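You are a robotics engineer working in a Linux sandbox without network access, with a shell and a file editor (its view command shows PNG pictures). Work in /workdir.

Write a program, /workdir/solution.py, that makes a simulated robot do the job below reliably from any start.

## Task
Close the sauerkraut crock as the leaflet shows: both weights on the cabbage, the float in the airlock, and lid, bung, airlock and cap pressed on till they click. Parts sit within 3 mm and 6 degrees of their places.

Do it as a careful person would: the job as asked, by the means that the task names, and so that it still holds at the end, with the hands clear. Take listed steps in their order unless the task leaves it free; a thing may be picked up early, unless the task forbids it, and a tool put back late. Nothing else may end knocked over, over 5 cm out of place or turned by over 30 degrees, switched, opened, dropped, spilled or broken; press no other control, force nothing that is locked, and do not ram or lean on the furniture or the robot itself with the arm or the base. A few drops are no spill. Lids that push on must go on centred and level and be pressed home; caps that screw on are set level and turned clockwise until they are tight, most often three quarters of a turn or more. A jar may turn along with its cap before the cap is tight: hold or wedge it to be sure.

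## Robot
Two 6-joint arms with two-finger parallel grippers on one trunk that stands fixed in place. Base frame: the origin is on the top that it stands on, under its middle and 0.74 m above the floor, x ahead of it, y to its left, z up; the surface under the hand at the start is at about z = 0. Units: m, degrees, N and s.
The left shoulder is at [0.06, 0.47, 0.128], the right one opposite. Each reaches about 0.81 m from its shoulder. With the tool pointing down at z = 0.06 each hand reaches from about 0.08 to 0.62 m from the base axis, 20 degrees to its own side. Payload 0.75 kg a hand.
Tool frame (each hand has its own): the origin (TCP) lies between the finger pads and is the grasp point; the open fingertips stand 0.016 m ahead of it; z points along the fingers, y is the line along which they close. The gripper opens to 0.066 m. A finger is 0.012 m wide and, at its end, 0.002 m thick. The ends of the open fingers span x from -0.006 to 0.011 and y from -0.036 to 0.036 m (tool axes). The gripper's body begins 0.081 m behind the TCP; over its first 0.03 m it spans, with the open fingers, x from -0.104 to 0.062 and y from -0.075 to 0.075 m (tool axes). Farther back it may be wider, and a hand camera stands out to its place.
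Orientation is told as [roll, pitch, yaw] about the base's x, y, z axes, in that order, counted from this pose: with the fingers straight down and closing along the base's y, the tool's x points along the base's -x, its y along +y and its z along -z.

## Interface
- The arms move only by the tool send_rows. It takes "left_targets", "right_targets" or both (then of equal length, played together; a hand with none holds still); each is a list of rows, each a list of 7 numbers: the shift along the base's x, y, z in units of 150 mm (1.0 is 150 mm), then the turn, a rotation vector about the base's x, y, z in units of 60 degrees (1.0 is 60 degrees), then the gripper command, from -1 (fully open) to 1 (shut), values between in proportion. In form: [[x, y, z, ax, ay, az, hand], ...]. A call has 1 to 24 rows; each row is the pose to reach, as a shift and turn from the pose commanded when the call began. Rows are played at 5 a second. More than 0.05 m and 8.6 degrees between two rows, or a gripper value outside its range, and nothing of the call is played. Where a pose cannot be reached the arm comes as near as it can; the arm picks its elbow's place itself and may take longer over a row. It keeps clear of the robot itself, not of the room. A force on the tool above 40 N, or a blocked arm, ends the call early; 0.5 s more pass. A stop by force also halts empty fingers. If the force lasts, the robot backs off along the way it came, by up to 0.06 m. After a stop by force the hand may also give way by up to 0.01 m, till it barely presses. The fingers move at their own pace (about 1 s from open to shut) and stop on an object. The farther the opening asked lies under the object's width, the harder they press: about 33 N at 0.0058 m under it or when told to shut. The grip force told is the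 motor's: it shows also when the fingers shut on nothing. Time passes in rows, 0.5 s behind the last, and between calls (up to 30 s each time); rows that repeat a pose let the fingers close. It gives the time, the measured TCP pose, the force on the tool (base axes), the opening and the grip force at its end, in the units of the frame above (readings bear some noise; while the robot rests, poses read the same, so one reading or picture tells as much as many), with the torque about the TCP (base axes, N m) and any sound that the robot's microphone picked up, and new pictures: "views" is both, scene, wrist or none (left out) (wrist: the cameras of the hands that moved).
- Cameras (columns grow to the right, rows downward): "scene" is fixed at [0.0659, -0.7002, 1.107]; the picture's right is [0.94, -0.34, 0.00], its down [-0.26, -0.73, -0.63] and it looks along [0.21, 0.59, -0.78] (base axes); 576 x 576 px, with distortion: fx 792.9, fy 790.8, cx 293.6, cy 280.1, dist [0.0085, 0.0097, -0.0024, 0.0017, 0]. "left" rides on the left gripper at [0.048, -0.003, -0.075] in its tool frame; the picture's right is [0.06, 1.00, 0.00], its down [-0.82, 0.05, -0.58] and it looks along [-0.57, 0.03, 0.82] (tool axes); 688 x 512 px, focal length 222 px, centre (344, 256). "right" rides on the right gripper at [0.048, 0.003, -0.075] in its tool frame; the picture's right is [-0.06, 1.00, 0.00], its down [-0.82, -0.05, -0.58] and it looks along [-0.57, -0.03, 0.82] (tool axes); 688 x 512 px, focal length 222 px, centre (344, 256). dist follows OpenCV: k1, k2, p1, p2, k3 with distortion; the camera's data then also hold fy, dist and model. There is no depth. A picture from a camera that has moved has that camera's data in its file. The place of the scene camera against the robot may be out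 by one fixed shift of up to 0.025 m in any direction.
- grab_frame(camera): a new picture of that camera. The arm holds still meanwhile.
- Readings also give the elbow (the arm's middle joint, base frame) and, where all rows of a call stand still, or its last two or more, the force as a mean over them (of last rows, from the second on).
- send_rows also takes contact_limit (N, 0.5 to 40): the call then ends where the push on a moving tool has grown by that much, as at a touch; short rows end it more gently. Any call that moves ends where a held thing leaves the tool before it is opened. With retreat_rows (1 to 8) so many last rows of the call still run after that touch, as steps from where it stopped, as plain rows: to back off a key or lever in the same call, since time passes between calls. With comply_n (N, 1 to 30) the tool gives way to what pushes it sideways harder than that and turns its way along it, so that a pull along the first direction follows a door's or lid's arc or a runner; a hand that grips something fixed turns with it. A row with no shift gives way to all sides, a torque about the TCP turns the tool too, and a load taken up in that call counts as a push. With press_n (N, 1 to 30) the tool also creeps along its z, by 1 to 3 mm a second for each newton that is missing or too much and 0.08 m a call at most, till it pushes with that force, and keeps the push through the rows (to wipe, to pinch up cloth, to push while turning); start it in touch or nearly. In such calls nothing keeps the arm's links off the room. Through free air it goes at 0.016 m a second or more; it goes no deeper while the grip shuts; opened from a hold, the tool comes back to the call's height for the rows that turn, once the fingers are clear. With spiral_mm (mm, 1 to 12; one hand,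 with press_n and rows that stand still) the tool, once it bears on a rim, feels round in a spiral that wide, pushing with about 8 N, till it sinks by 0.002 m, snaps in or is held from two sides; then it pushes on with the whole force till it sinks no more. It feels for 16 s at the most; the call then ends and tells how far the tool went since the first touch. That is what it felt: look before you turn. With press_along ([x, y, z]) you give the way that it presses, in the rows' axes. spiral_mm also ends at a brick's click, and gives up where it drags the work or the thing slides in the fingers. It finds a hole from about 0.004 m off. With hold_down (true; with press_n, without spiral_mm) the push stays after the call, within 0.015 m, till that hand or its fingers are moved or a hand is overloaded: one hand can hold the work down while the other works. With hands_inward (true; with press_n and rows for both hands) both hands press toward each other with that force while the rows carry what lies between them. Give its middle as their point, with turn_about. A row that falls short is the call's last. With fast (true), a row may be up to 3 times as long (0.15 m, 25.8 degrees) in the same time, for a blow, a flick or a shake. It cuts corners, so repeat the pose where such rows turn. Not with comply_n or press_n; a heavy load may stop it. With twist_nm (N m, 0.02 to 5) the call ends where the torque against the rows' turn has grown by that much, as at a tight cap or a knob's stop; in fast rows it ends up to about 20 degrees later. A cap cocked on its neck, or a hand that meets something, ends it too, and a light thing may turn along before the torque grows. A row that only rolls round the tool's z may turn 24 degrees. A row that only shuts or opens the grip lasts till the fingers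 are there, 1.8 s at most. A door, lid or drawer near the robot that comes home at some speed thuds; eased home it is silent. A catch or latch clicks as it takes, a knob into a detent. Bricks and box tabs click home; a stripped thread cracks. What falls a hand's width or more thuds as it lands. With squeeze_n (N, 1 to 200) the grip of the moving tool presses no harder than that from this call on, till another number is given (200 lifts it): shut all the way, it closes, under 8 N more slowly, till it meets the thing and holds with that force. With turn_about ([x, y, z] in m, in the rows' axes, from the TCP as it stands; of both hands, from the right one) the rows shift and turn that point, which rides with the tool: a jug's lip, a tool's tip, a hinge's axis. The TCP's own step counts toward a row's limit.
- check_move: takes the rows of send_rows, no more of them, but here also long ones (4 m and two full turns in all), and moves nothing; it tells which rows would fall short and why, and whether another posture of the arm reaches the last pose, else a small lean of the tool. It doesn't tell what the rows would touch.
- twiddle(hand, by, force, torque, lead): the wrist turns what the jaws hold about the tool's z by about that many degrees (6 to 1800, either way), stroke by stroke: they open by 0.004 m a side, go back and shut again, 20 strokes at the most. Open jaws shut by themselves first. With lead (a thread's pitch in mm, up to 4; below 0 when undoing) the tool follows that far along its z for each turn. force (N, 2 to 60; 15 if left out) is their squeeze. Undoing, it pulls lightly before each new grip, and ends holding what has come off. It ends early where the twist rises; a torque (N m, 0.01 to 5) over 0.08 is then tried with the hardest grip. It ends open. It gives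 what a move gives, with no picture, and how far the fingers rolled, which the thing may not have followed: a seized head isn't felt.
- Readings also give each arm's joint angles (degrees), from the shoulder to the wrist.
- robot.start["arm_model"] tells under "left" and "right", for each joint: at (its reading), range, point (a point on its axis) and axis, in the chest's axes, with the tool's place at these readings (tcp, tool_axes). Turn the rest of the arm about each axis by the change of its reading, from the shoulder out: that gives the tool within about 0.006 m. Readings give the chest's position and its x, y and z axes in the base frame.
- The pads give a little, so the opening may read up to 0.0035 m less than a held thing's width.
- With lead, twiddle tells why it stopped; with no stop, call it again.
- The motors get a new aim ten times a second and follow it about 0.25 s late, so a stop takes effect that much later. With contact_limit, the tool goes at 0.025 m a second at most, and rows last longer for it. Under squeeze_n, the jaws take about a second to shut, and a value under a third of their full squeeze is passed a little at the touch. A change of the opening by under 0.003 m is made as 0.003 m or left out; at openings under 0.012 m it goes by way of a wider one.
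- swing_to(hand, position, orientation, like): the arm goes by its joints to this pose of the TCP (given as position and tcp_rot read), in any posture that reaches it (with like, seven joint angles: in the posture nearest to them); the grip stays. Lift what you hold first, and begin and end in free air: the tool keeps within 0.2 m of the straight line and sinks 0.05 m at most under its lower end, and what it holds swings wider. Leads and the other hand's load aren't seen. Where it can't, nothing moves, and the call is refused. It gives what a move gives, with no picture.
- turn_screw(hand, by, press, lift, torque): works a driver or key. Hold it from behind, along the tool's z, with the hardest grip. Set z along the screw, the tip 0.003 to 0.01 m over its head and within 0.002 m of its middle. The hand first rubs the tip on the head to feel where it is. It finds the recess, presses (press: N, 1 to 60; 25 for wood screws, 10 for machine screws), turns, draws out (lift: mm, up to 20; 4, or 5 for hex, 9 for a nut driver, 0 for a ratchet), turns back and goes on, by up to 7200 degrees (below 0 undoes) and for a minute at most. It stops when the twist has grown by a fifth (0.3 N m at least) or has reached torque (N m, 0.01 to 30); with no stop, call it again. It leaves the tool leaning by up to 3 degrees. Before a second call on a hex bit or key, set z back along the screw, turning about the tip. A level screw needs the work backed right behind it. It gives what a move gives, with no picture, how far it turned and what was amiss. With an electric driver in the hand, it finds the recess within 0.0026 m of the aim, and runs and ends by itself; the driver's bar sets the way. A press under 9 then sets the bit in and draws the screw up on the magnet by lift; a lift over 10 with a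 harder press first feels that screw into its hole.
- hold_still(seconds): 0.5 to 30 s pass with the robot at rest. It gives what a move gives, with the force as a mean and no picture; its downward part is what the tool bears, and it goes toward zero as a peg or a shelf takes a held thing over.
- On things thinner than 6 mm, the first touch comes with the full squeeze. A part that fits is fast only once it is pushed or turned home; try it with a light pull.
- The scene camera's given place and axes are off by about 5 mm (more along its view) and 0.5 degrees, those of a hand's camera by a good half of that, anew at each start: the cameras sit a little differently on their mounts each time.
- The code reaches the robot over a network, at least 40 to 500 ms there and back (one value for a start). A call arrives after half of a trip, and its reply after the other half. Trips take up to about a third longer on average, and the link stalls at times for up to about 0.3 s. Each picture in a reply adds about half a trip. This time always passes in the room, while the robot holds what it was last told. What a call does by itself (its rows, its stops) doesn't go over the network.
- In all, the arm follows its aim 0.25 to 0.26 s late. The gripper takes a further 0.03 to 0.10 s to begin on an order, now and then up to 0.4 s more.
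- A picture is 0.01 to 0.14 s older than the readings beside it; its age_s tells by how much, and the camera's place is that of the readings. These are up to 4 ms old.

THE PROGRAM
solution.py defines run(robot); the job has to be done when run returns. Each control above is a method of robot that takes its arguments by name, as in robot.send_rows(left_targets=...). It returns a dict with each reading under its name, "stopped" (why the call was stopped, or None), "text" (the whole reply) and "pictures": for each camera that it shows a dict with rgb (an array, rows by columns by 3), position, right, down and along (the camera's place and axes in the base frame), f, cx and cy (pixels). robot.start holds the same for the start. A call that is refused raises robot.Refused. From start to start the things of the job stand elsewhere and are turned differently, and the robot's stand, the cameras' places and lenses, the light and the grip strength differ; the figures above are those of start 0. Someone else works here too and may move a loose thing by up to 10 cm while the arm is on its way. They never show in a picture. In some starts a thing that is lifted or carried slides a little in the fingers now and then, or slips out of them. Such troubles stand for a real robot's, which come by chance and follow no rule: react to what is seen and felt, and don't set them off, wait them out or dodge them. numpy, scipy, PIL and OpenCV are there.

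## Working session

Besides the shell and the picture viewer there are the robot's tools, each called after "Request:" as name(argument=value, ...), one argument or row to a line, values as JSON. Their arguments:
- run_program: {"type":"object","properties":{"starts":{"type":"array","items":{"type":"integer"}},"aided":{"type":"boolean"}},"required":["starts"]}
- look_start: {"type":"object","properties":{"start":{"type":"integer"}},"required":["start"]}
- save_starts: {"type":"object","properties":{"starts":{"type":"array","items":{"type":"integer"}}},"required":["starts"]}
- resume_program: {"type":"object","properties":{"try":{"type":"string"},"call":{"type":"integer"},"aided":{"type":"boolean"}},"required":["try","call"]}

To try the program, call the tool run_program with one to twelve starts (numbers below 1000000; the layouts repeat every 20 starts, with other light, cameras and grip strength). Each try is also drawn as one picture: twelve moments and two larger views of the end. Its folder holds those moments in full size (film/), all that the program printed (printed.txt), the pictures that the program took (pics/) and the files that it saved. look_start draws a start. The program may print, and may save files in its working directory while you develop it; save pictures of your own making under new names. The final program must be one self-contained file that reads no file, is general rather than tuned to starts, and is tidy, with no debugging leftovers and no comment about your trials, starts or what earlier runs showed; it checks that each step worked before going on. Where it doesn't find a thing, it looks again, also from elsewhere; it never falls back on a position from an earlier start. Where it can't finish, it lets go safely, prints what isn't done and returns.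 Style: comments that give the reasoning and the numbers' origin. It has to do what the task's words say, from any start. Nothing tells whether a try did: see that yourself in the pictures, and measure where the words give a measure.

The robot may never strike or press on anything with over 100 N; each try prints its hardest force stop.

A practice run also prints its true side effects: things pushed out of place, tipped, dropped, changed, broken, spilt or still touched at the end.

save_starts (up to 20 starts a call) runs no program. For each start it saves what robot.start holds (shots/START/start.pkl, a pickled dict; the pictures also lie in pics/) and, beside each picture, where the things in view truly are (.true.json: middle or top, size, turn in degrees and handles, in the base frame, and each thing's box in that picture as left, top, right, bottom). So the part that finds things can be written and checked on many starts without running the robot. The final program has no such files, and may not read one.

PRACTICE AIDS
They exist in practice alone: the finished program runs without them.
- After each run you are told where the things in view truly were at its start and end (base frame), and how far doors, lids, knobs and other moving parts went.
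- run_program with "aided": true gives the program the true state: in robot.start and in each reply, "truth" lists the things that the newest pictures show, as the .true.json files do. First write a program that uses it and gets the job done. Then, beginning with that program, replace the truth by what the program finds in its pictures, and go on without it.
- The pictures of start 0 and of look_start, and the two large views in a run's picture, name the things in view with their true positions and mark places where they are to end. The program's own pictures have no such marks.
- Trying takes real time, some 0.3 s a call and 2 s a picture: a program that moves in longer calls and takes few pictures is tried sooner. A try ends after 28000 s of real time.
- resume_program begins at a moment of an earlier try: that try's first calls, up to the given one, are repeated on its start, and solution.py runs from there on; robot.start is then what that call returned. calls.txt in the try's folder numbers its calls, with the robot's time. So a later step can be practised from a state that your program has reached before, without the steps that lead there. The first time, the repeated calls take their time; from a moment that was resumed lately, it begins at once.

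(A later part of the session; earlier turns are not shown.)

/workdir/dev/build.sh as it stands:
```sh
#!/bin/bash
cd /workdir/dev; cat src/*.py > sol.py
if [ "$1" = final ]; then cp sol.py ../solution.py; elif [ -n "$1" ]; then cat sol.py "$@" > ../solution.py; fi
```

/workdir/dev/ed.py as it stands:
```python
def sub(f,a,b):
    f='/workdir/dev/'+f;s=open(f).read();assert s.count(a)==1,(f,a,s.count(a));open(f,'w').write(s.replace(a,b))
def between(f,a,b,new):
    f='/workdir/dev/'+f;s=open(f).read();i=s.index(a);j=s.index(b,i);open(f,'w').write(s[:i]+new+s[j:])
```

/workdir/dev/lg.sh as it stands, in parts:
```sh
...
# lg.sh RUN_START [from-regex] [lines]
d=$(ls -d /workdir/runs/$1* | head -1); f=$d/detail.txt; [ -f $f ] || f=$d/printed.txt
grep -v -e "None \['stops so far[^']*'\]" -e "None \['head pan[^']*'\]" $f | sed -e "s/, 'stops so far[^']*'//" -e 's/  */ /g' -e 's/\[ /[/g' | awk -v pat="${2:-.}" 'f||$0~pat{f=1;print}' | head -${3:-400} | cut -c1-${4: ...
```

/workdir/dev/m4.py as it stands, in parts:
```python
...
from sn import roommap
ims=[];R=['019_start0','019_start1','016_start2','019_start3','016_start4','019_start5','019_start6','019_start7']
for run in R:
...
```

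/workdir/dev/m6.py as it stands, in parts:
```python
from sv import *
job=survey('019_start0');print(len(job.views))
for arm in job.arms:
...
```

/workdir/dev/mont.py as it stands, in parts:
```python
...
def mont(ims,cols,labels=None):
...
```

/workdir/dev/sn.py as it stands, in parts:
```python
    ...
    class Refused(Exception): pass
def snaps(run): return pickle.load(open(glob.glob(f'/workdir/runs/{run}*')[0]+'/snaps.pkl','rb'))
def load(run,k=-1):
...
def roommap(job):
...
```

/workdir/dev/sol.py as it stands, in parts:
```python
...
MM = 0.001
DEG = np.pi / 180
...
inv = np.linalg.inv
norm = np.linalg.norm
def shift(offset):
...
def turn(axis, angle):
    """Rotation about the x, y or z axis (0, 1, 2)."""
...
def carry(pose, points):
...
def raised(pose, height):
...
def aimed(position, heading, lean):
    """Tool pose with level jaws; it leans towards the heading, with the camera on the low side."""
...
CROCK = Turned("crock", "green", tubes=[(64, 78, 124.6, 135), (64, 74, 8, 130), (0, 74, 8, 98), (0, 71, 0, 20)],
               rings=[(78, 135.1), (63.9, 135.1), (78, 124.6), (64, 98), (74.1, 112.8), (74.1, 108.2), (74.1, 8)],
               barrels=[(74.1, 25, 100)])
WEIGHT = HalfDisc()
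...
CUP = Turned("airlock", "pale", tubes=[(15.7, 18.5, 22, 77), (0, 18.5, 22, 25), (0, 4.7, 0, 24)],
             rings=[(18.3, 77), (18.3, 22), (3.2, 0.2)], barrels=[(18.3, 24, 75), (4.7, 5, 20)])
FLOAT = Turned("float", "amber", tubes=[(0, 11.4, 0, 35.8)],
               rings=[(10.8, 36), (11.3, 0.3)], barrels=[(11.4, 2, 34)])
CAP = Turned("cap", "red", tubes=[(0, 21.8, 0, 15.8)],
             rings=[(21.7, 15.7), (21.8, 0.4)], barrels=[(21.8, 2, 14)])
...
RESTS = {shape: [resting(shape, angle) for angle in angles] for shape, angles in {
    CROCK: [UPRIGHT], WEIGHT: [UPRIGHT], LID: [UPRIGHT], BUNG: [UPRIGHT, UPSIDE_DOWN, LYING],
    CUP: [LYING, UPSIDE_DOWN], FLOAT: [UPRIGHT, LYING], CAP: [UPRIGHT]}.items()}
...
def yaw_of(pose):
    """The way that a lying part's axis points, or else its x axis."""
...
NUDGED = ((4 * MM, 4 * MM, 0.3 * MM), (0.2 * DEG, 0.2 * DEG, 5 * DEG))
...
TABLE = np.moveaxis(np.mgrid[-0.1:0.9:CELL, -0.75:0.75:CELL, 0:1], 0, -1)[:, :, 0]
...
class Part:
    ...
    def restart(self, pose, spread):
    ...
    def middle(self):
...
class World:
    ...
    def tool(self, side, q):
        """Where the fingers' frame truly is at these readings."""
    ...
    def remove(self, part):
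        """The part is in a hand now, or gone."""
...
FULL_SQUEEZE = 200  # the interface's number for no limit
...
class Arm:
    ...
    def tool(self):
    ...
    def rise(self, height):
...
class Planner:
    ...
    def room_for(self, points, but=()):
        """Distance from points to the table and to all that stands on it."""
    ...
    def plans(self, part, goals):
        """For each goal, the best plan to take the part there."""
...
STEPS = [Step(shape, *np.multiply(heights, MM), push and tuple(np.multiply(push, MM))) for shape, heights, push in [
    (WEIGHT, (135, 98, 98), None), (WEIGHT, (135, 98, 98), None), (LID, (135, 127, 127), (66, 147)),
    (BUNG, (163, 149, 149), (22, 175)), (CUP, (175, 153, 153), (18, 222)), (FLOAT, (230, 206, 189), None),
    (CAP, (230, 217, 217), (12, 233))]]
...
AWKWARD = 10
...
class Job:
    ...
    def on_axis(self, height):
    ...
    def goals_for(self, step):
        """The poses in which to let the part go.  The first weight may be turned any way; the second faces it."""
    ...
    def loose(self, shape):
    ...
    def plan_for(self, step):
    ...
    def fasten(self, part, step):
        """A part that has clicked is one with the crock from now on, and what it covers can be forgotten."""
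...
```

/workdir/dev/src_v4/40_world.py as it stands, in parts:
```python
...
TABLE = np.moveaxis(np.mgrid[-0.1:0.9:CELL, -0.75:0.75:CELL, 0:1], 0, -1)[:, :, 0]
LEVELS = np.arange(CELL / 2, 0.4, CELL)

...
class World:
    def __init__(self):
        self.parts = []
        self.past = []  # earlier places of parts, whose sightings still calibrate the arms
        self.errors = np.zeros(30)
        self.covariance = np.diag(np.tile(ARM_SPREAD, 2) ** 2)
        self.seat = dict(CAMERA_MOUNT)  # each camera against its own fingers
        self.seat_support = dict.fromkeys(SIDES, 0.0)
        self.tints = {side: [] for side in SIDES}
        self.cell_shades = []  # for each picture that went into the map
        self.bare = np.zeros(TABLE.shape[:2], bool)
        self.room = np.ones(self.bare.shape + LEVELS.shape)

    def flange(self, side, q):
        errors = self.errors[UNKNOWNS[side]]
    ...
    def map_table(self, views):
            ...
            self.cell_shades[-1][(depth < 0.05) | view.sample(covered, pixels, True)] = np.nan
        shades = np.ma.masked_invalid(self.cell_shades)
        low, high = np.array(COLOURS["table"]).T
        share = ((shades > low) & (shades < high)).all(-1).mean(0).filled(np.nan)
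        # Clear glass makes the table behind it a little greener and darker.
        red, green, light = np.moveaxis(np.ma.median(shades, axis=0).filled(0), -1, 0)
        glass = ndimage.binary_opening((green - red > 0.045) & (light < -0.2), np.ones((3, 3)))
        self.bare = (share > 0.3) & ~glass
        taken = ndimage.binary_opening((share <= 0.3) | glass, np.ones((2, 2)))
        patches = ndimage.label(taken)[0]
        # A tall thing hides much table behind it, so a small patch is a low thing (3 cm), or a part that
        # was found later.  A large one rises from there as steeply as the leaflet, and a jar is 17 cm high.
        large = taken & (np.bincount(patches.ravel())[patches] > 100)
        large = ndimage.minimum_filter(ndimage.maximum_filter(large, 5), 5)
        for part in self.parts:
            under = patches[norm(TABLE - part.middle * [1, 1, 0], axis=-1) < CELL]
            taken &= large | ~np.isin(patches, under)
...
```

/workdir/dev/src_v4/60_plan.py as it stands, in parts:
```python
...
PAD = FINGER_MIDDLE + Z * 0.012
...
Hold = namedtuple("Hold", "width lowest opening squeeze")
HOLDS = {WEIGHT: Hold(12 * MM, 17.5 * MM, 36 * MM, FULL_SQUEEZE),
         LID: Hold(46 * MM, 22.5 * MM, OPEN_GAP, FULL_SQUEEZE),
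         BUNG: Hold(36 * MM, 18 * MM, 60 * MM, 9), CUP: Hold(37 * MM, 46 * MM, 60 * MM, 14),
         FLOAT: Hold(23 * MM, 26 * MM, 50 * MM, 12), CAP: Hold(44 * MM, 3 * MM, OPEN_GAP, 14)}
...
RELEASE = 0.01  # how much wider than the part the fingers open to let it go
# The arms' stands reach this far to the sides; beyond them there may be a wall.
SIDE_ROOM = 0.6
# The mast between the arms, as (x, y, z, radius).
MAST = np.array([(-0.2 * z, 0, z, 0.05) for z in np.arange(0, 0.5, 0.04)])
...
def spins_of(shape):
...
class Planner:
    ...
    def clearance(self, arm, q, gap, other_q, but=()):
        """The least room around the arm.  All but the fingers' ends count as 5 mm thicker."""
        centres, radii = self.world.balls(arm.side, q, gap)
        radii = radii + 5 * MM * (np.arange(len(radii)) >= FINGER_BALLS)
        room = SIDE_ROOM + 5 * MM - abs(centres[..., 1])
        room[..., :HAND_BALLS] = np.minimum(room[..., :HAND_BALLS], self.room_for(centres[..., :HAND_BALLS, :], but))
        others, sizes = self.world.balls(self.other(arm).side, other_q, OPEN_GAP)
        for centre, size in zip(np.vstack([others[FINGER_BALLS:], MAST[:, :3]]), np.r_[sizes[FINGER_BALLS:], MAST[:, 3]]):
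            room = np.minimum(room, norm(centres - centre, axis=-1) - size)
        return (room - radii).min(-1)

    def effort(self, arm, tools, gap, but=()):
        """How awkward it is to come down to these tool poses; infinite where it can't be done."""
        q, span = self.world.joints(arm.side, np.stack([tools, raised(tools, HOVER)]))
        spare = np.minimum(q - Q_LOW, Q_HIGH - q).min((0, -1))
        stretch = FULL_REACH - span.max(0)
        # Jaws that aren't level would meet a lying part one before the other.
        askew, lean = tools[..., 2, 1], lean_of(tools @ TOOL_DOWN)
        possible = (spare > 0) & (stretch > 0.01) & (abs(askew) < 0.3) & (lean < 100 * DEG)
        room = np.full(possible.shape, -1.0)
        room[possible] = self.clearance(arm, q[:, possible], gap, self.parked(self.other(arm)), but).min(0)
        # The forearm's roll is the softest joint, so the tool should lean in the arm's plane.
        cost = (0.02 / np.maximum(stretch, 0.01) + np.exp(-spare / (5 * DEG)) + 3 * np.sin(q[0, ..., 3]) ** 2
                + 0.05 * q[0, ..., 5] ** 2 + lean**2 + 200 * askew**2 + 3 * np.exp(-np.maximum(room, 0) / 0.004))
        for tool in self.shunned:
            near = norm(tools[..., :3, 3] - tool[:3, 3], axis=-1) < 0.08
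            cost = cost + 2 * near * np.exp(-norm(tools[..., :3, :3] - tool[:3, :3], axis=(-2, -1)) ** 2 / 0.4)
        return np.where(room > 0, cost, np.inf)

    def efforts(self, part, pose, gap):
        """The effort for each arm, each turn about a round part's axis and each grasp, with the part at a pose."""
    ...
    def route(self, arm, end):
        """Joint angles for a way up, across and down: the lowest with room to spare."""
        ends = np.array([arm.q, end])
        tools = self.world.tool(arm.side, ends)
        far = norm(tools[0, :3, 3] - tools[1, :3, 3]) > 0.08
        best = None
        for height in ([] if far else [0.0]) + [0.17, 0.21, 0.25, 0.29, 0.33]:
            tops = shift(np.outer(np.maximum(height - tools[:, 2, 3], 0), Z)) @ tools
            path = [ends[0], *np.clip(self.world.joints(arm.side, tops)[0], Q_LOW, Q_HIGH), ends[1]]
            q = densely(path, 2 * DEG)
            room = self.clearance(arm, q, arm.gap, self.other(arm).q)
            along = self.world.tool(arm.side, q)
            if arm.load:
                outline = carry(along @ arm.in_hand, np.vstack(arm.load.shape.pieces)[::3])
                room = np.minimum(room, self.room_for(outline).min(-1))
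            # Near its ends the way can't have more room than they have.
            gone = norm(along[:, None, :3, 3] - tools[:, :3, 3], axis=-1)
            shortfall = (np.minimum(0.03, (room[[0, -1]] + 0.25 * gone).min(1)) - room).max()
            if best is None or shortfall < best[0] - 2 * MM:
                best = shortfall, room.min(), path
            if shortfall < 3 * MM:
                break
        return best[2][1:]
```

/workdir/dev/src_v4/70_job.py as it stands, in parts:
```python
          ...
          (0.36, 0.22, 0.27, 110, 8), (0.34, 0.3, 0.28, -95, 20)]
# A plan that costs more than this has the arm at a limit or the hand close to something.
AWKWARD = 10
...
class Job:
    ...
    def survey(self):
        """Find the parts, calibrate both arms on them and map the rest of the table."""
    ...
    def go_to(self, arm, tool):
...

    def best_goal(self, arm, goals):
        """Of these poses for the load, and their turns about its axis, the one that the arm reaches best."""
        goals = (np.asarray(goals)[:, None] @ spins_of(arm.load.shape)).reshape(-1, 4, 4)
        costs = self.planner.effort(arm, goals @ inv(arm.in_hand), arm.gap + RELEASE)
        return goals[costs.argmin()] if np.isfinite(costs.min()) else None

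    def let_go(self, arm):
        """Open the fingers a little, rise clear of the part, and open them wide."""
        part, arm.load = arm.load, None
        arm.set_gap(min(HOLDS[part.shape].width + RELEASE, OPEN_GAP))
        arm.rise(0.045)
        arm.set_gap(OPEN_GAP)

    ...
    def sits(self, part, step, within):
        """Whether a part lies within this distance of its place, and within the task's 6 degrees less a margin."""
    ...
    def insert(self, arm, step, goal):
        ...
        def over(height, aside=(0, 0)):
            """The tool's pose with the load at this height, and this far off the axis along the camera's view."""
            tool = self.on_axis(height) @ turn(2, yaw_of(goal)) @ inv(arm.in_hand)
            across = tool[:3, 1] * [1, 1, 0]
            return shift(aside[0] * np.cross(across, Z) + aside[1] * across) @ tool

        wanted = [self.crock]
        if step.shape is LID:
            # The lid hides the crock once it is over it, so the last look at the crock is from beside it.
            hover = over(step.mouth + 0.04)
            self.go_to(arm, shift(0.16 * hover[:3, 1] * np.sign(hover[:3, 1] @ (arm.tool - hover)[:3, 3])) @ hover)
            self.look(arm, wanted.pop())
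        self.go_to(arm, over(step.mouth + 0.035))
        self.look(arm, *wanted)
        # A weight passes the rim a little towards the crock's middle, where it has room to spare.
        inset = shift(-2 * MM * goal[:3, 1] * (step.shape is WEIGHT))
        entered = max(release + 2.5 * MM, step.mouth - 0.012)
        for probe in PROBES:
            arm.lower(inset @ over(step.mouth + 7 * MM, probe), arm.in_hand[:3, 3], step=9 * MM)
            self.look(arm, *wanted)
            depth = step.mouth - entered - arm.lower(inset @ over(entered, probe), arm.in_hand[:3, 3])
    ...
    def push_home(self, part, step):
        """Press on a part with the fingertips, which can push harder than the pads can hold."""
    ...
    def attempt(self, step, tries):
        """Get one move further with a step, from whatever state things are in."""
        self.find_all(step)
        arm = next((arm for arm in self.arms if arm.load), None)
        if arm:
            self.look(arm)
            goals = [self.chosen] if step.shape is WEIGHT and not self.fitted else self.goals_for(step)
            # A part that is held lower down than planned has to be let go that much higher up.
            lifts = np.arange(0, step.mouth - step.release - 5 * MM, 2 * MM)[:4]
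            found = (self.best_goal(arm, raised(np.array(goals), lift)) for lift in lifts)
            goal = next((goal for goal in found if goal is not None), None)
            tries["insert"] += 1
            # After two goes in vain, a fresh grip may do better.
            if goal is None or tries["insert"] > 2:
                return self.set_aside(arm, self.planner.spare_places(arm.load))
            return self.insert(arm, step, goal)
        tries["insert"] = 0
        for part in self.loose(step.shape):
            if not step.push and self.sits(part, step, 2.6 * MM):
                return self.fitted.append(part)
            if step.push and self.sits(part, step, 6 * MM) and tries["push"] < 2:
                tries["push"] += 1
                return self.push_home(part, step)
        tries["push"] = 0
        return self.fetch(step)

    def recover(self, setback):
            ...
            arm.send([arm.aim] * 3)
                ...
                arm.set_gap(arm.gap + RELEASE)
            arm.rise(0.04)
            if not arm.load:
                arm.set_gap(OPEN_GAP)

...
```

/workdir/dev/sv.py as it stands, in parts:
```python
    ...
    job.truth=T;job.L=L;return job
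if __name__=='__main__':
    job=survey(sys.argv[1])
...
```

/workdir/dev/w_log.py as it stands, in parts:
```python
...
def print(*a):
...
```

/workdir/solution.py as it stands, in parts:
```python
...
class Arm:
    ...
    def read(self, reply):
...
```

```bash
cd /workdir/dev; cat > e2.py <<'E'
from ed import *
sub('src/60_plan.py','Hold(12 * MM, 17.5 * MM, 36 * MM, FULL_SQUEEZE)','Hold(12 * MM, 17.5 * MM, 27 * MM, FULL_SQUEEZE)')
sub('src/60_plan.py','CUP: Hold(37 * MM, 46 * MM, 60 * MM, 14)','CUP: Hold(37 * MM, 46 * MM, 54 * MM, 14)')
sub('src/60_plan.py','(abs(askew) < 0.3)','(abs(askew) < 0.36)')
sub('src/60_plan.py','''            shortfall = (np.minimum(0.03, (room''','''            shortfall = (np.minimum(0.04 if arm.load else 0.03, (room''')
between('src/70_job.py','    def best_goal(','    def let_go(','''    def best_goal(self, arm, goals, drop=6 * MM):
        """Of these poses for the load, and their turns about its axis, the one that the arm reaches best.

        A part that is held lower down than planned has to be let go higher up, by this drop at the most."""
        goals = (np.asarray(goals)[:, None] @ spins_of(arm.load.shape)).reshape(-1, 4, 4)
        for lift in np.arange(0, drop + MM, 2 * MM):
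            costs = self.planner.effort(arm, raised(goals, lift) @ inv(arm.in_hand), arm.gap + RELEASE)
            if np.isfinite(costs.min()):
                return raised(goals[costs.argmin()], lift)
        return None

''')
between('src/70_job.py','''            # A part that is held lower down than planned has to be let go that much higher up.''','''            tries["insert"] += 1''','''            goal = self.best_goal(arm, goals, min(6 * MM, step.mouth - step.release - 6 * MM))
''')
sub('src/70_job.py','''            arm.rise(0.04)
            if not arm.load:''','''            arm.rise(np.clip(CLEAR_HEIGHT - arm.tool[2, 3], 0, 0.04))
            if not arm.load:''')
sub('src/70_job.py','''# A plan that costs more''','''CLEAR_HEIGHT = 0.28  # with the TCP this high the fingers are over the closed crock
# A plan that costs more''')
sub('src/70_job.py','hover = over(step.mouth + 0.04)','hover = over(step.mouth + 0.045)')
sub('src/70_job.py','self.go_to(arm, over(step.mouth + 0.035))','self.go_to(arm, over(step.mouth + 0.04))')
E
python3 e2.py; ./build.sh; ls /workdir/runs | tr '\n' ' '; cat > f1.py <<'E'
# offline planner feasibility: cache the surveys
from sv import *
import io
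RUNS=['019_start0','019_start1','016_start2','019_start3','016_start4','019_start5','019_start6','019_start7']+[r.split('/')[-1] for r in sorted(glob.glob('/workdir/runs/024_*'),key=lambda r:int(r.split('start')[1])%20)]
def dump(job):
    names={id(v):k for k,v in vars(sol).items() if isinstance(v,(Turned,HalfDisc)) or k in('FOUND','NUDGED','ASKEW')};names[id(job.robot)]='robot'
    class P(pickle.Pickler):
        def persistent_id(s,o): return names.get(id(o))
    b=io.BytesIO();job.world.cell_shades=[]
    P(b).dump(dict(world=vars(job.world)|dict(parts=[vars(p) for p in job.world.parts],past=[]),arms=[{k:v for k,v in vars(a).items() if k!='world'} for a in job.arms],crock=job.world.parts.index(job.crock),fitted=[],shunned=[]))
    return b.getvalue()
if __name__=='__main__':
  import os
  for k,r in enumerate(RUNS):
    if k%2!=int(sys.argv[1]): continue
    job=survey(r);d=f'/workdir/runs/S{k:02d}';os.makedirs(d,exist_ok=True);pickle.dump([(0,dump(job))],open(d+'/snaps.pkl','wb'))
    print(k,r,[(p.shape.name,*np.round(p.middle[:2]*1e3).astype(int).tolist()) for p in job.world.parts],flush=True)
E
(OMP_NUM_THREADS=1 python3 f1.py 0 > /workdir/tmp/f0.txt 2>&1 &) ; OMP_NUM_THREADS=1 python3 f1.py 1 > /workdir/tmp/f1.txt 2>&1; sleep 20; sort -n /workdir/tmp/f0.txt /workdir/tmp/f1.txt | sed -e "s/[',]//g"
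```

```text
002_start14 003_start13 004_start4 005_start4 006_start4 007_start4 008_start4 009_start4 010_start4 011_start4 012_start4 013_start4 014_start4 015_start4 016_start0 016_start1 016_start2 016_start4 017_start4 018_start1 018_start2 018_start4 018_start7 019_start0 019_start1 019_start3 019_start5 019_start6 019_start7 024_start209 024_start210 024_start211 024_start212 024_start214 024_start216 024_start233 024_start237 024_start248 024_start255 024_start259 024_start278 0 019_start0 [(crock 338 85) (lid 287 -219) (weight 342 335) (weight 480 444) (cap 566 -53) (bung 360 487) (float 204 470) (airlock 499 171)]
1 019_start1 [(crock 271 -15) (lid 257 -287) (weight 379 201) (weight 155 262) (cap 561 66) (bung 214 374) (float 469 58) (airlock 454 -14)]
2 016_start2 [(crock 189 21) (lid 306 -223) (weight 431 145) (weight 391 -14) (cap 524 -307) (bung 384 280) (float 311 349) (airlock 565 -29)]
3 019_start3 [(crock 179 89) (lid 247 -231) (weight 359 153) (weight 255 292) (cap 512 -250) (bung 340 224) (float 403 337) (airlock 610 40)]
4 016_start4 [(crock 330 25) (lid 234 -206) (weight 343 221) (weight 253 348) (cap 481 20) (bung 173 -3) (float 477 174) (airlock 431 -353)]
5 019_start5 [(crock 214 -31) (lid 100 -276) (weight 308 230) (weight 159 200) (cap 364 -254) (bung 266 365) (float 413 244) (airlock 354 93)]
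6 019_start6 [(crock 198 -113) (lid 506 -94) (weight 259 130) (weight 397 298) (cap 268 -403) (bung 409 152) (float 212 299) (airlock 352 -4)]
7 019_start7 [(crock 253 -9) (lid 130 -257) (weight 245 159) (weight 99 179) (cap 301 -358) (bung 408 102) (float 318 349) (airlock 495 -147)]
8 024_start248 [(crock 380 291) (lid 271 -225) (weight 420 46) (weight 395 483) (cap 482 -247) (bung 308 112) (float 181 330) (airlock 649 -89)]
9 024_start209 [(crock 341 58) (lid 205 -253) (weight 435 277) (weight 421 481) (cap 478 -235) (bung 298 303) (float 240 302) (airlock 543 -4)]
10 024_start210 [(crock 268 73) (lid 222 -207) (weight 406 268) (weight 176 309) (cap 473 -215) (bung 400 409) (float 464 380) (airlock 504 36)]
11 024_start211 [(crock 310 -19) (lid 286 -239) (weight 403 181) (weight 264 315) (cap 424 -187) (bung 402 483) (float 546 95) (airlock 681 -160)]
12 024_start212 [(crock 295 -22) (lid 361 -287) (weight 338 150) (weight 338 493) (cap 543 -239) (bung 172 227) (float 281 240) (airlock 609 -76)]
13 024_start233 [(crock 221 -60) (lid 298 -464) (weight 257 110) (weight 78 130) (cap 373 -35) (bung 212 255) (float 67 307) (airlock 97 -118)]
14 024_start214 [(crock 178 -95) (lid 290 -336) (weight 365 -56) (weight 387 86) (cap 510 -123) (bung 239 129) (float 88 231) (airlock 514 -254)]
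15 024_start255 [(crock 319 44) (lid 188 -219) (weight 368 211) (weight 324 385) (cap 495 -189) (bung 469 338) (float 497 125) (airlock 182 66)]
16 024_start216 [(crock 311 -76) (lid 184 -307) (weight 334 114) (weight 290 349) (cap 423 -282) (bung 493 121) (float 222 120) (airlock 588 -195)]
17 024_start237 [(crock 484 -11) (lid 212 -223) (weight 177 301) (weight 234 466) (cap 462 -188) (bung 330 366) (float 281 187) (airlock 251 -33)]
18 024_start278 [(crock 407 117) (lid 354 -130) (weight 373 311) (weight 185 157) (cap 548 -125) (bung 393 466) (float 506 379) (airlock 581 31)]
19 024_start259 [(crock 362 -85) (lid 337 -365) (weight 309 181) (weight 322 379) (cap 551 -348) (bung 513 290) (float 477 46) (airlock 618 -216)]
```

```bash
cd /workdir/dev; cat > f2.py <<'E'
from sn import *
def costs(job,step):
    goals,plan=job.goals_for(step),job.plan_for(step)
    relay=job.planner.relay(plan.part,goals) if plan.cost>AWKWARD else plan
    return plan,relay
def advance(job,step,plan):
    w=job.world;part=plan.part
    if step.push: job.fasten(part,step);w.parts.remove(part)
    else: part.restart(job.on_axis(step.seat)@turn(2,yaw_of(plan.goal)),NUDGED);job.fitted.append(part)
rng=np.random.default_rng(int(sys.argv[1]));N=int(sys.argv[2])
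for k in range(int(sys.argv[1])%2,20,2):
    job=load(f'S{k:02d}');w=job.world;w.solve=lambda:None;s=f'{k}:';bad=[]
    for step in STEPS:
        plan,relay=costs(job,step);s+=f' {step.shape.name} {plan.cost:.1f}'+(f'/{relay.cost:.1f}' if relay is not plan else '')
        part=plan.part;p0=part.pose;n=0
        while n<N:
            a=rng.uniform(0,7);d=rng.uniform(.05,.1);pose=shift(part.middle*[1,1,0]+d*np.array([np.cos(a),np.sin(a),0]))@turn(2,rng.uniform(-.5,.5))@shift(-part.middle*[1,1,0])@p0
            pts=carry(pose,np.vstack(part.shape.pieces));pts[:,2]=np.maximum(pts[:,2],.02)
            if job.planner.room_for(pts,[part]).min()<.015 or abs(pts[:,1]).max()>.6 or pts[:,0].min()<.03: continue
            n+=1;part.pose=pose;others=[p for p in job.loose(WEIGHT) if p is not part]
            pl=min(job.planner.plans(part,job.goals_for(step)[::3]),key=lambda p:p.cost);c=pl.cost
            if not np.isfinite(c): c=job.planner.relay(part,job.goals_for(step)[::3]).cost
            if not np.isfinite(c): bad.append((step.shape.name,*np.round(part.middle[:2]*1e3).astype(int).tolist(),round(yaw_of(pose)/DEG)))
            part.pose=p0
        advance(job,step,plan)
    print(s,'\n     bad',bad,flush=True)
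E
(OMP_NUM_THREADS=1 timeout 560 python3 f2.py 0 5 > /workdir/tmp/f0.txt 2>&1 &) ; time OMP_NUM_THREADS=1 timeout 560 python3 f2.py 1 5 > /workdir/tmp/f1.txt 2>&1; sleep 15; cat /workdir/tmp/f0.txt /workdir/tmp/f1.txt | sed -e "s/[',]//g"
```

```text
0: weight 0.9 weight 1.0 lid 2.1 bung 1.5 airlock 3.8 float 2.7 cap 5.5 
     bad [(weight 511 531 -8)]
2: weight 0.8 weight 1.5 lid 0.6 bung 1.8 airlock 3.7 float 2.9 cap 4.5 
     bad [(airlock 638 -42 -88)]
4: weight 1.0 weight 1.4 lid 1.0 bung 2.1 airlock 3.1 float 2.9 cap 5.6 
     bad []
6: weight 2.2 weight 3.1 lid 0.7 bung 3.2 airlock 4.9 float 4.5 cap 3.4 
     bad []
8: weight 0.7 weight 1.1 lid 4.1 bung 1.7 airlock inf/8.0 float 3.0 cap inf/8.5 
     bad [(weight 453 543 -165) (airlock 730 -73 37) (airlock 676 -42 67) (airlock 740 -113 53)]
10: weight 0.9 weight 1.6 lid 1.2 bung 2.2 airlock 3.0 float 3.5 cap 5.3 
     bad []
12: weight 1.2 weight 1.7 lid 0.6 bung 2.0 airlock 3.0 float 2.8 cap 2.7 
     bad []
14: weight 1.0 weight 1.9 lid 0.3 bung 2.0 airlock 4.7 float 3.4 cap 3.1 
     bad []
16: weight 2.1 weight 2.5 lid 0.7 bung 2.9 airlock 13.6/3.3 float 5.0 cap 6.5 
     bad []
18: weight 0.8 weight 1.1 lid 1.7 bung 2.1 airlock 10.3/6.4 float 3.3 cap 8.1 
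     bad [(airlock 637 51 -92) (airlock 676 7 -103) (airlock 514 73 -131) (airlock 648 86 -120)]
1: weight 1.4 weight 1.7 lid 0.5 bung 2.4 airlock 12.6/3.5 float 3.2 cap 4.0 
     bad []
3: weight 0.7 weight 0.8 lid 1.1 bung 1.7 airlock inf/8.4 float 2.6 cap 4.5 
     bad [(airlock 676 34 -57)]
5: weight 0.8 weight 1.3 lid 0.9 bung 2.1 airlock 3.5 float 3.4 cap 4.3 
     bad []
7: weight 0.9 weight 1.4 lid 0.8 bung 2.3 airlock 3.3 float 3.7 cap 3.4 
     bad []
9: weight 0.9 weight 0.9 lid 1.7 bung 2.3 airlock inf/13.9 float 3.8 cap 5.8 
     bad [(weight 424 556 -3)]
11: weight 1.3 weight 1.4 lid 0.6 bung 2.6 airlock 28.7/29.3 float 3.9 cap 3.7 
     bad [(airlock 736 -145 -96) (airlock 732 -94 -104) (airlock 757 -158 -100) (airlock 739 -146 -125) (float 635 67 -7)]
13: weight 1.4 weight 1.9 lid 0.3 bung 2.4 airlock 4.6 float 3.5 cap 3.8 
     bad [(weight 261 50 -25)]
15: weight 1.0 weight 1.5 lid 1.5 bung 1.8 airlock 12.6/5.7 float 3.0 cap 3.6 
     bad []
17: weight 2.8 weight 3.7 lid 2.2 bung 3.7 airlock 3.5 float 4.7 cap 6.9 
     bad []
19: weight 2.7 weight 3.3 lid 0.5 bung 3.9 airlock 11.9/6.9 float 5.8 cap 2.9 
     bad [(airlock 690 -180 -47) (airlock 547 -148 -66)]
real	3m39.411s
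user	3m34.685s
sys	0m0.371s
```

```bash
cd /workdir/dev; cat > d1.py <<'E'
from tl import *
for r in sorted(glob.glob('/workdir/runs/024*')+glob.glob('/workdir/runs/019*')+glob.glob('/workdir/runs/018*')+glob.glob('/workdir/runs/016*')):
    try: L=pickle.load(open(r+'/log.pkl','rb'))
    except Exception: continue
    last={};out=[]
    for i,(n,kw,d) in enumerate(L):
        T=d.get('truth') or []
        if not d['pictures']: continue
        for t in T:
            k=t['name'];c=np.array(t['centre'])
            if sum(u['name']==k for u in T)>1 or k=='crock weight':
                seen=last.setdefault(k,[])
                if c[2]<.025 and t['tilt']<1 and not any(norm(c-s)<.01 for s in seen):
                    if len(seen)>=2: out.append((i,k,np.round(c[:2]*1e3),'from one of',[np.round(s[:2]*1e3) for s in seen]))
                    seen.append(c)
                continue
            if k in last and norm(c-last[k][0])>.012 and abs(c[2]-last[k][0][2])<.002 and c[2]<.07 and last[k][0][2]<(.07 if 'sauer' in k else .025): out.append((i,k,np.round(last[k][0][:2]*1e3),np.round((c-last[k][0])[:2]*1e3),round(t['yaw']-last[k][1]) if 'yaw' in t else None))
            last[k]=(c,t.get('yaw',0))
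    print(r.split('/')[-1],*out)
E
python3 d1.py | sed 's/array//g'
```

```text
Traceback (most recent call last):
  File "/workdir/dev/d1.py", line 17, in <module>
    if k in last and norm(c-last[k][0])>.012 and abs(c[2]-last[k][0][2])<.002 and c[2]<.07 and last[k][0][2]<(.07 if 'sauer' in k else .025): out.append((i,k,np.round(last[k][0][:2]*1e3),np.round((c-last[k][0])[:2]*1e3),round(t['yaw']-last[k][1]) if 'yaw' in t else None))
                            ~~~~~~~^^^
IndexError: list index out of range
```

```bash
cd /workdir/dev; sed -i "s/if sum(u\['name'\]==k for u in T)>1 or k=='crock weight':/if k not in NM.values(): continue\n            if k=='crock weight':/" d1.py; python3 d1.py | sed 's/array//g'
```

```text
016_start0
016_start1
016_start2
016_start4
019_start0
019_start1
019_start3
019_start5 (70, 'crock weight', ([114., 113.]), 'from one of', [([163., 198.]), ([303., 230.])])
019_start6 (79, 'crock weight', ([406., 394.]), 'from one of', [([262., 123.]), ([396., 298.])])
019_start7
024_start209
024_start210 (156, 'rubber bung', ([395., 412.]), ([-45., -91.]), 0)
024_start211
024_start212
024_start214
024_start216 (156, 'rubber bung', ([489., 121.]), ([-39., -47.]), 1)
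024_start233 (150, 'rubber bung', ([211., 254.]), ([-66., -25.]), 0)
024_start237 (50, 'sauerkraut crock', ([478., -13.]), ([ 16., -18.]), 17)
024_start248
024_start255 (133, 'crock lid', ([ 192., -219.]), ([ 55., -78.]), 0)
024_start259
024_start278
```

```bash
cd /workdir/dev; cat > d2.py <<'E'
from sn import *
ims=[]
for k in range(20):
    job=load(f'S{k:02d}');b=job.world.bare;rows=(TABLE[:,0,0]>.15)&(TABLE[:,0,0]<.55);share=b[rows].mean(0);ys=TABLE[0,:,1][share>.4]
    print(k,round(ys.min(),2),round(ys.max(),2),end=' | ');ims.append(cv2.resize(roommap(job),None,fx=.5,fy=.5,interpolation=cv2.INTER_AREA))
cv2.imwrite('/workdir/tmp/m.png',mont(ims,4,[str(k) for k in range(20)]))
E
python3 d2.py
```

```text
0 -0.57 0.74 | 1 -0.62 0.74 | 2 -0.63 0.73 | 3 -0.57 0.74 | 4 -0.67 0.74 | 5 -0.63 0.74 | 6 -0.74 0.74 | 7 -0.75 0.74 | 8 -0.62 0.74 | 9 -0.62 0.74 | 10 -0.63 0.72 | 11 -0.63 0.74 | 12 -0.62 0.74 | 13 -0.75 0.74 | 14 -0.73 0.74 | 15 -0.62 0.74 | 16 -0.72 0.74 | 17 -0.62 0.74 | 18 -0.57 0.74 | 19 -0.73 0.74 | 
```

View /workdir/tmp/m.png

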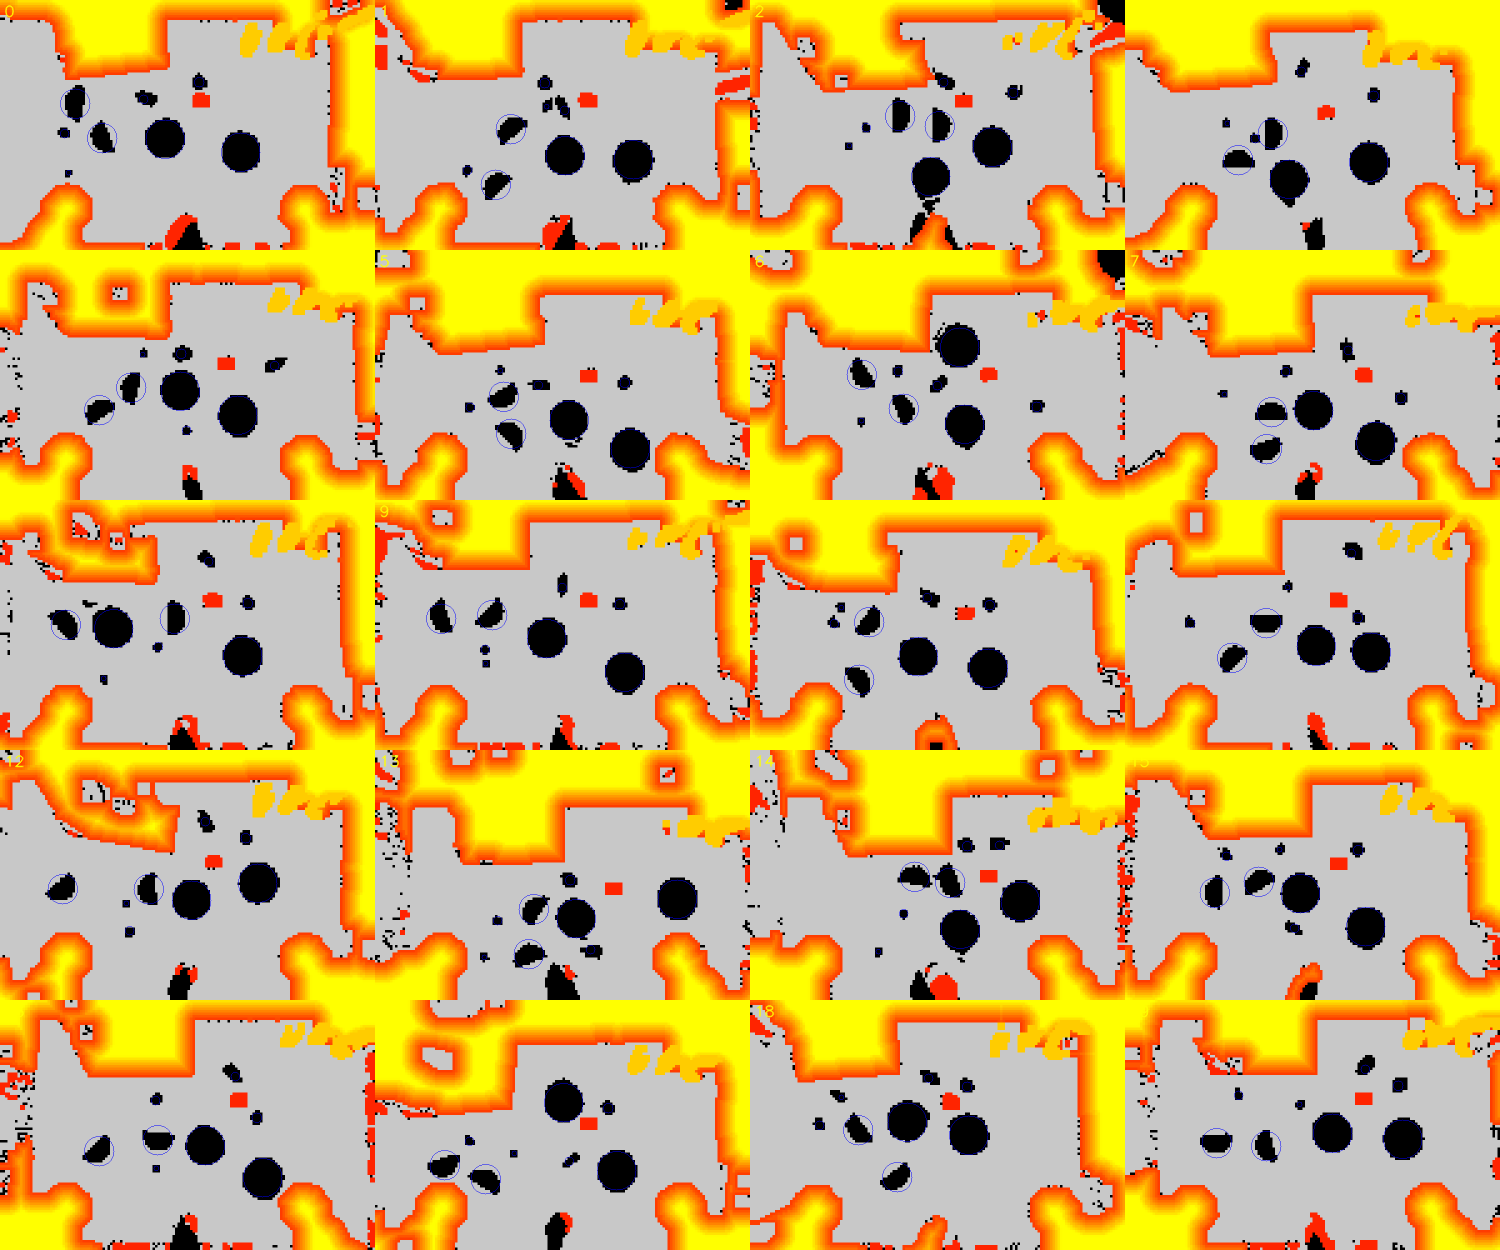

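```bash
cd /workdir/dev; cat > e3.py <<'E'
from ed import *
sub('src/60_plan.py','''# The arms' stands reach this far to the sides; beyond them there may be a wall.
SIDE_ROOM = 0.6
''','')
sub('src/60_plan.py','''        room = SIDE_ROOM + 5 * MM - abs(centres[..., 1])
''','''        room = np.minimum(centres[..., 1] - self.world.walls[0], self.world.walls[1] - centres[..., 1]) + 5 * MM
''')
sub('src/40_world.py','''LEVELS = np''','''# The arms' stands reach this far to the sides; beyond them there may be a wall.
SIDE_ROOM = (-0.6, 0.6)
LEVELS = np''')
sub('src/40_world.py','''        self.room = np.ones(self.bare.shape + LEVELS.shape)
''','''        self.room = np.ones(self.bare.shape + LEVELS.shape)
        self.walls = SIDE_ROOM
''')
sub('src/40_world.py','''        taken = ndimage.binary_opening((share <= 0.3)''','''        known = np.r_[SIDE_ROOM, TABLE[0, self.bare[25:65].mean(0) > 0.6, 1]]
        self.walls = known.min(), known.max()
        taken = ndimage.binary_opening((share <= 0.3)''')
E
python3 e3.py; ./build.sh; cat > t3.py <<'E'
from sn import *
# which grasps would reach the far airlocks?
cases={2:[(638,-42,-88)],8:[(730,-73,37),(676,-42,67),(740,-113,53)],18:[(637,51,-92),(676,7,-103),(514,73,-131),(648,86,-120)],3:[(676,34,-57)],11:[(681,-160,-113),(736,-145,-96),(732,-94,-104),(757,-158,-100)],19:[(690,-180,-47),(547,-148,-66)]}
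leans=np.arange(-70,71,10)*DEG
for k,cs in cases.items():
    job=load(f'S{k:02d}');job.world.walls=(-.6,.74);P=job.planner;part=job.loose(CUP)[0]
    job.world.parts=[p for p in job.world.parts if p.shape in(CROCK,CUP,FLOAT,CAP)]
    for x,y,a in cs:
        part.pose=shift([x*MM,y*MM,0])@turn(2,a*DEG)@RESTS[CUP][0]
        e=P.efforts(part,part.pose,.054)
        mid=carry(part.pose,Z*.0495);tools=aimed(mid+Z*.011,a*DEG+np.array([[.5],[-.5]])*np.pi,leans)@shift(-PAD)
        f=np.array([P.effort(arm,tools,.066,[part]) for arm in job.arms])
        print(k,(x,y,a),'normal',round(e.min(),1),'endwise',round(f.min(),1))
E
python3 t3.py
```

```text
2 (638, -42, -88) normal inf endwise 6.4
8 (730, -73, 37) normal inf endwise inf
8 (676, -42, 67) normal inf endwise inf
8 (740, -113, 53) normal inf endwise inf
18 (637, 51, -92) normal inf endwise inf
18 (676, 7, -103) normal inf endwise inf
18 (514, 73, -131) normal inf endwise inf
18 (648, 86, -120) normal inf endwise inf
3 (676, 34, -57) normal inf endwise inf
11 (681, -160, -113) normal 26.3 endwise 5.2
11 (736, -145, -96) normal inf endwise inf
11 (732, -94, -104) normal inf endwise inf
11 (757, -158, -100) normal inf endwise inf
19 (690, -180, -47) normal inf endwise 2.0
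19 (547, -148, -66) normal inf endwise 0.4
```

```bash
cd /workdir/dev; cat > e4.py <<'E'
from ed import *
between('src/70_job.py','''            if not step.push and self.sits(part, step, 2.6 * MM):''','''        tries["push"] = 0
''','''            # Once it is down, only a weight has room to lie more than the task's 3 mm off its place.
            if self.sits(part, step, 2.6 * MM if step.shape is WEIGHT else 6 * MM):
                if not step.push:
                    return self.fitted.append(part)
                if tries["push"] < 2:
                    tries["push"] += 1
                    return self.push_home(part, step)
''')
E
python3 e4.py; ./build.sh; cat > wend.py <<'E'
from tl import *
import re
for r in sorted(sum([glob.glob(f'/workdir/runs/{a}*') for a in sys.argv[1:]],[])):
    try: L=pickle.load(open(r+'/log.pkl','rb'))
    except Exception: continue
    best=None;fl=None
    for i,(n,kw,d) in enumerate(L):
        T=d.get('truth') or []
        W=[t for t in T if t['name']=='crock weight' and .1<t['centre'][2]<.12];C=[t for t in T if t['name']=='sauerkraut crock']
        if d['pictures'] and len(W)==2 and C: best=(W,C[0])
    s=r.split('/')[-1]
    if best:
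        W,C=best
        for t in W:
            d=(np.array(t['centre'])-C['centre'])[:2];a=t['turn'] if 'turn' in t else t.get('yaw');s+=f" | d {np.round(d*1e3,1)} r {norm(d)*1e3:.1f} turn {a} z {t['centre'][2]}"
    print(s)
    if '-v' in sys.argv: print(W[0])
    print('      ',[re.sub(r'\s+',' ',l.strip()[12:]) for l in open(r+'/detail.txt') if 'sits weight' in l][-2:])
E
python3 wend.py 024_start209 -v; python3 wend.py 024
```

```text
024_start209 | d [27. 16.] r 31.4 turn -59.0 z 0.114 | d [-27. -16.] r 31.4 turn 120.0 z 0.114
{'name': 'crock weight', 'centre': [0.369, 0.074, 0.114], 'size': [0.123, 0.06, 0.031], 'yaw': -59.0, 'tilt': 0, 'foot_top_z': [0.098, 0.129]}
       ['True [ 0.2 -0.3 -0.7]mm [ 0.1 -0. 120.6]deg', 'True [-0.4 -0.5 -0.5]mm [ -0. 0. -59.4]deg']
024_start209 | d [27. 16.] r 31.4 turn -59.0 z 0.114 | d [-27. -16.] r 31.4 turn 120.0 z 0.114
       ['True [ 0.2 -0.3 -0.7]mm [ 0.1 -0. 120.6]deg', 'True [-0.4 -0.5 -0.5]mm [ -0. 0. -59.4]deg']
024_start210 | d [-17.  27.] r 31.9 turn 31.0 z 0.114 | d [ 15. -28.] r 31.8 turn -149.0 z 0.114
       ['True [-0.7 -0.6 -0.6]mm [ -0. 0.1 -149.9]deg', 'True [-0.1 -0.1 -0.6]mm [ 0. -0. 30.2]deg']
024_start211 | d [29. 12.] r 31.4 turn -70.0 z 0.114 | d [-30. -11.] r 32.0 turn 110.0 z 0.114
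       ['True [-0. -0.1 -0.3]mm [ -0. -0. 110.2]deg', 'True [-0.2 0.3 -0.6]mm [ 0.1 0.2 -69.8]deg']
024_start212 | d [-27. -17.] r 31.9 turn 121.0 z 0.114 | d [27. 18.] r 32.4 turn -59.0 z 0.114
       ['True [ 0.3 -0.6 -0.4]mm [ -0.1 0. 120.4]deg', 'True [ 0.1 0.5 -0.6]mm [ 0.1 0.2 -59.1]deg']
024_start214 | d [-30.  10.] r 31.6 turn 70.0 z 0.114 | d [ 31. -11.] r 32.9 turn -110.0 z 0.114
       ['True [-0.2 -0.9 -0.7]mm [-0. 0. 69.6]deg', 'True [ 1. 0.1 -0.5]mm [ -0.1 -0.2 -110.3]deg']
024_start216 | d [-31.  -6.] r 31.6 turn 100.0 z 0.114 | d [31.  6.] r 31.6 turn -80.0 z 0.114
       ['True [ 0.2 -0. -0.3]mm [ -0.1 0. 100.1]deg', 'True [-0.9 0. -0.8]mm [ 0. 0. -80.5]deg']
024_start233 | d [-20. -24.] r 31.2 turn 140.0 z 0.114 | d [21. 25.] r 32.6 turn -40.0 z 0.114
       ['True [ 0.7 0.4 -0.3]mm [ 0.1 0.1 -40. ]deg', 'True [-1. 0.4 -0.3]mm [ -0.2 -0.1 139.8]deg']
024_start237
       ['False [-0. 3.2 0.1]mm [ -0.2 -0. 122.1]deg', 'False [-0. 3.2 0.1]mm [ -0.2 -0. 122.1]deg']
024_start248 | d [29.  5.] r 29.4 turn -80.0 z 0.114 | d [-32.  -6.] r 32.6 turn 99.0 z 0.114
       ['True [-0.3 -1.7 0.3]mm [ -0. 0.1 -80.1]deg', 'True [ 0.2 -1.1 -0.8]mm [ 0. -0.1 99.5]deg']
024_start255 | d [24. 22.] r 32.6 turn -50.0 z 0.114 | d [-24. -21.] r 31.9 turn 130.0 z 0.114
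       ['True [-0.1 0.9 -0.5]mm [ 0.2 0.3 -50.1]deg', 'True [-1.1 -0.1 -0.1]mm [ -0.2 -0. 130. ]deg']
024_start259 | d [-31.  -5.] r 31.4 turn 100.0 z 0.114 | d [31.  5.] r 31.4 turn -81.0 z 0.114
       ['True [ 0.3 0.9 -0.2]mm [ -0.2 -0. 100.2]deg', 'True [-0.7 -0.8 -0.8]mm [ 0. 0. -79.9]deg']
024_start278 | d [-16. -27.] r 31.4 turn 151.0 z 0.114 | d [15. 26.] r 30.0 turn -29.0 z 0.114
       ['True [ 0.4 0.5 -0.7]mm [ 0.1 0. 150.6]deg', 'True [ 0.2 -1. -0.7]mm [ -0. -0. -29.5]deg']
```

```bash
cd /workdir/dev; ./build.sh w_log.py; python3 -c "import ast;ast.parse(open('../solution.py').read())"; du -sh /workdir/runs; df -h /workdir | tail -1
```

```text
4.6G	/workdir/runs
/dev/vda        252G  7.1G   75G   9% /
```

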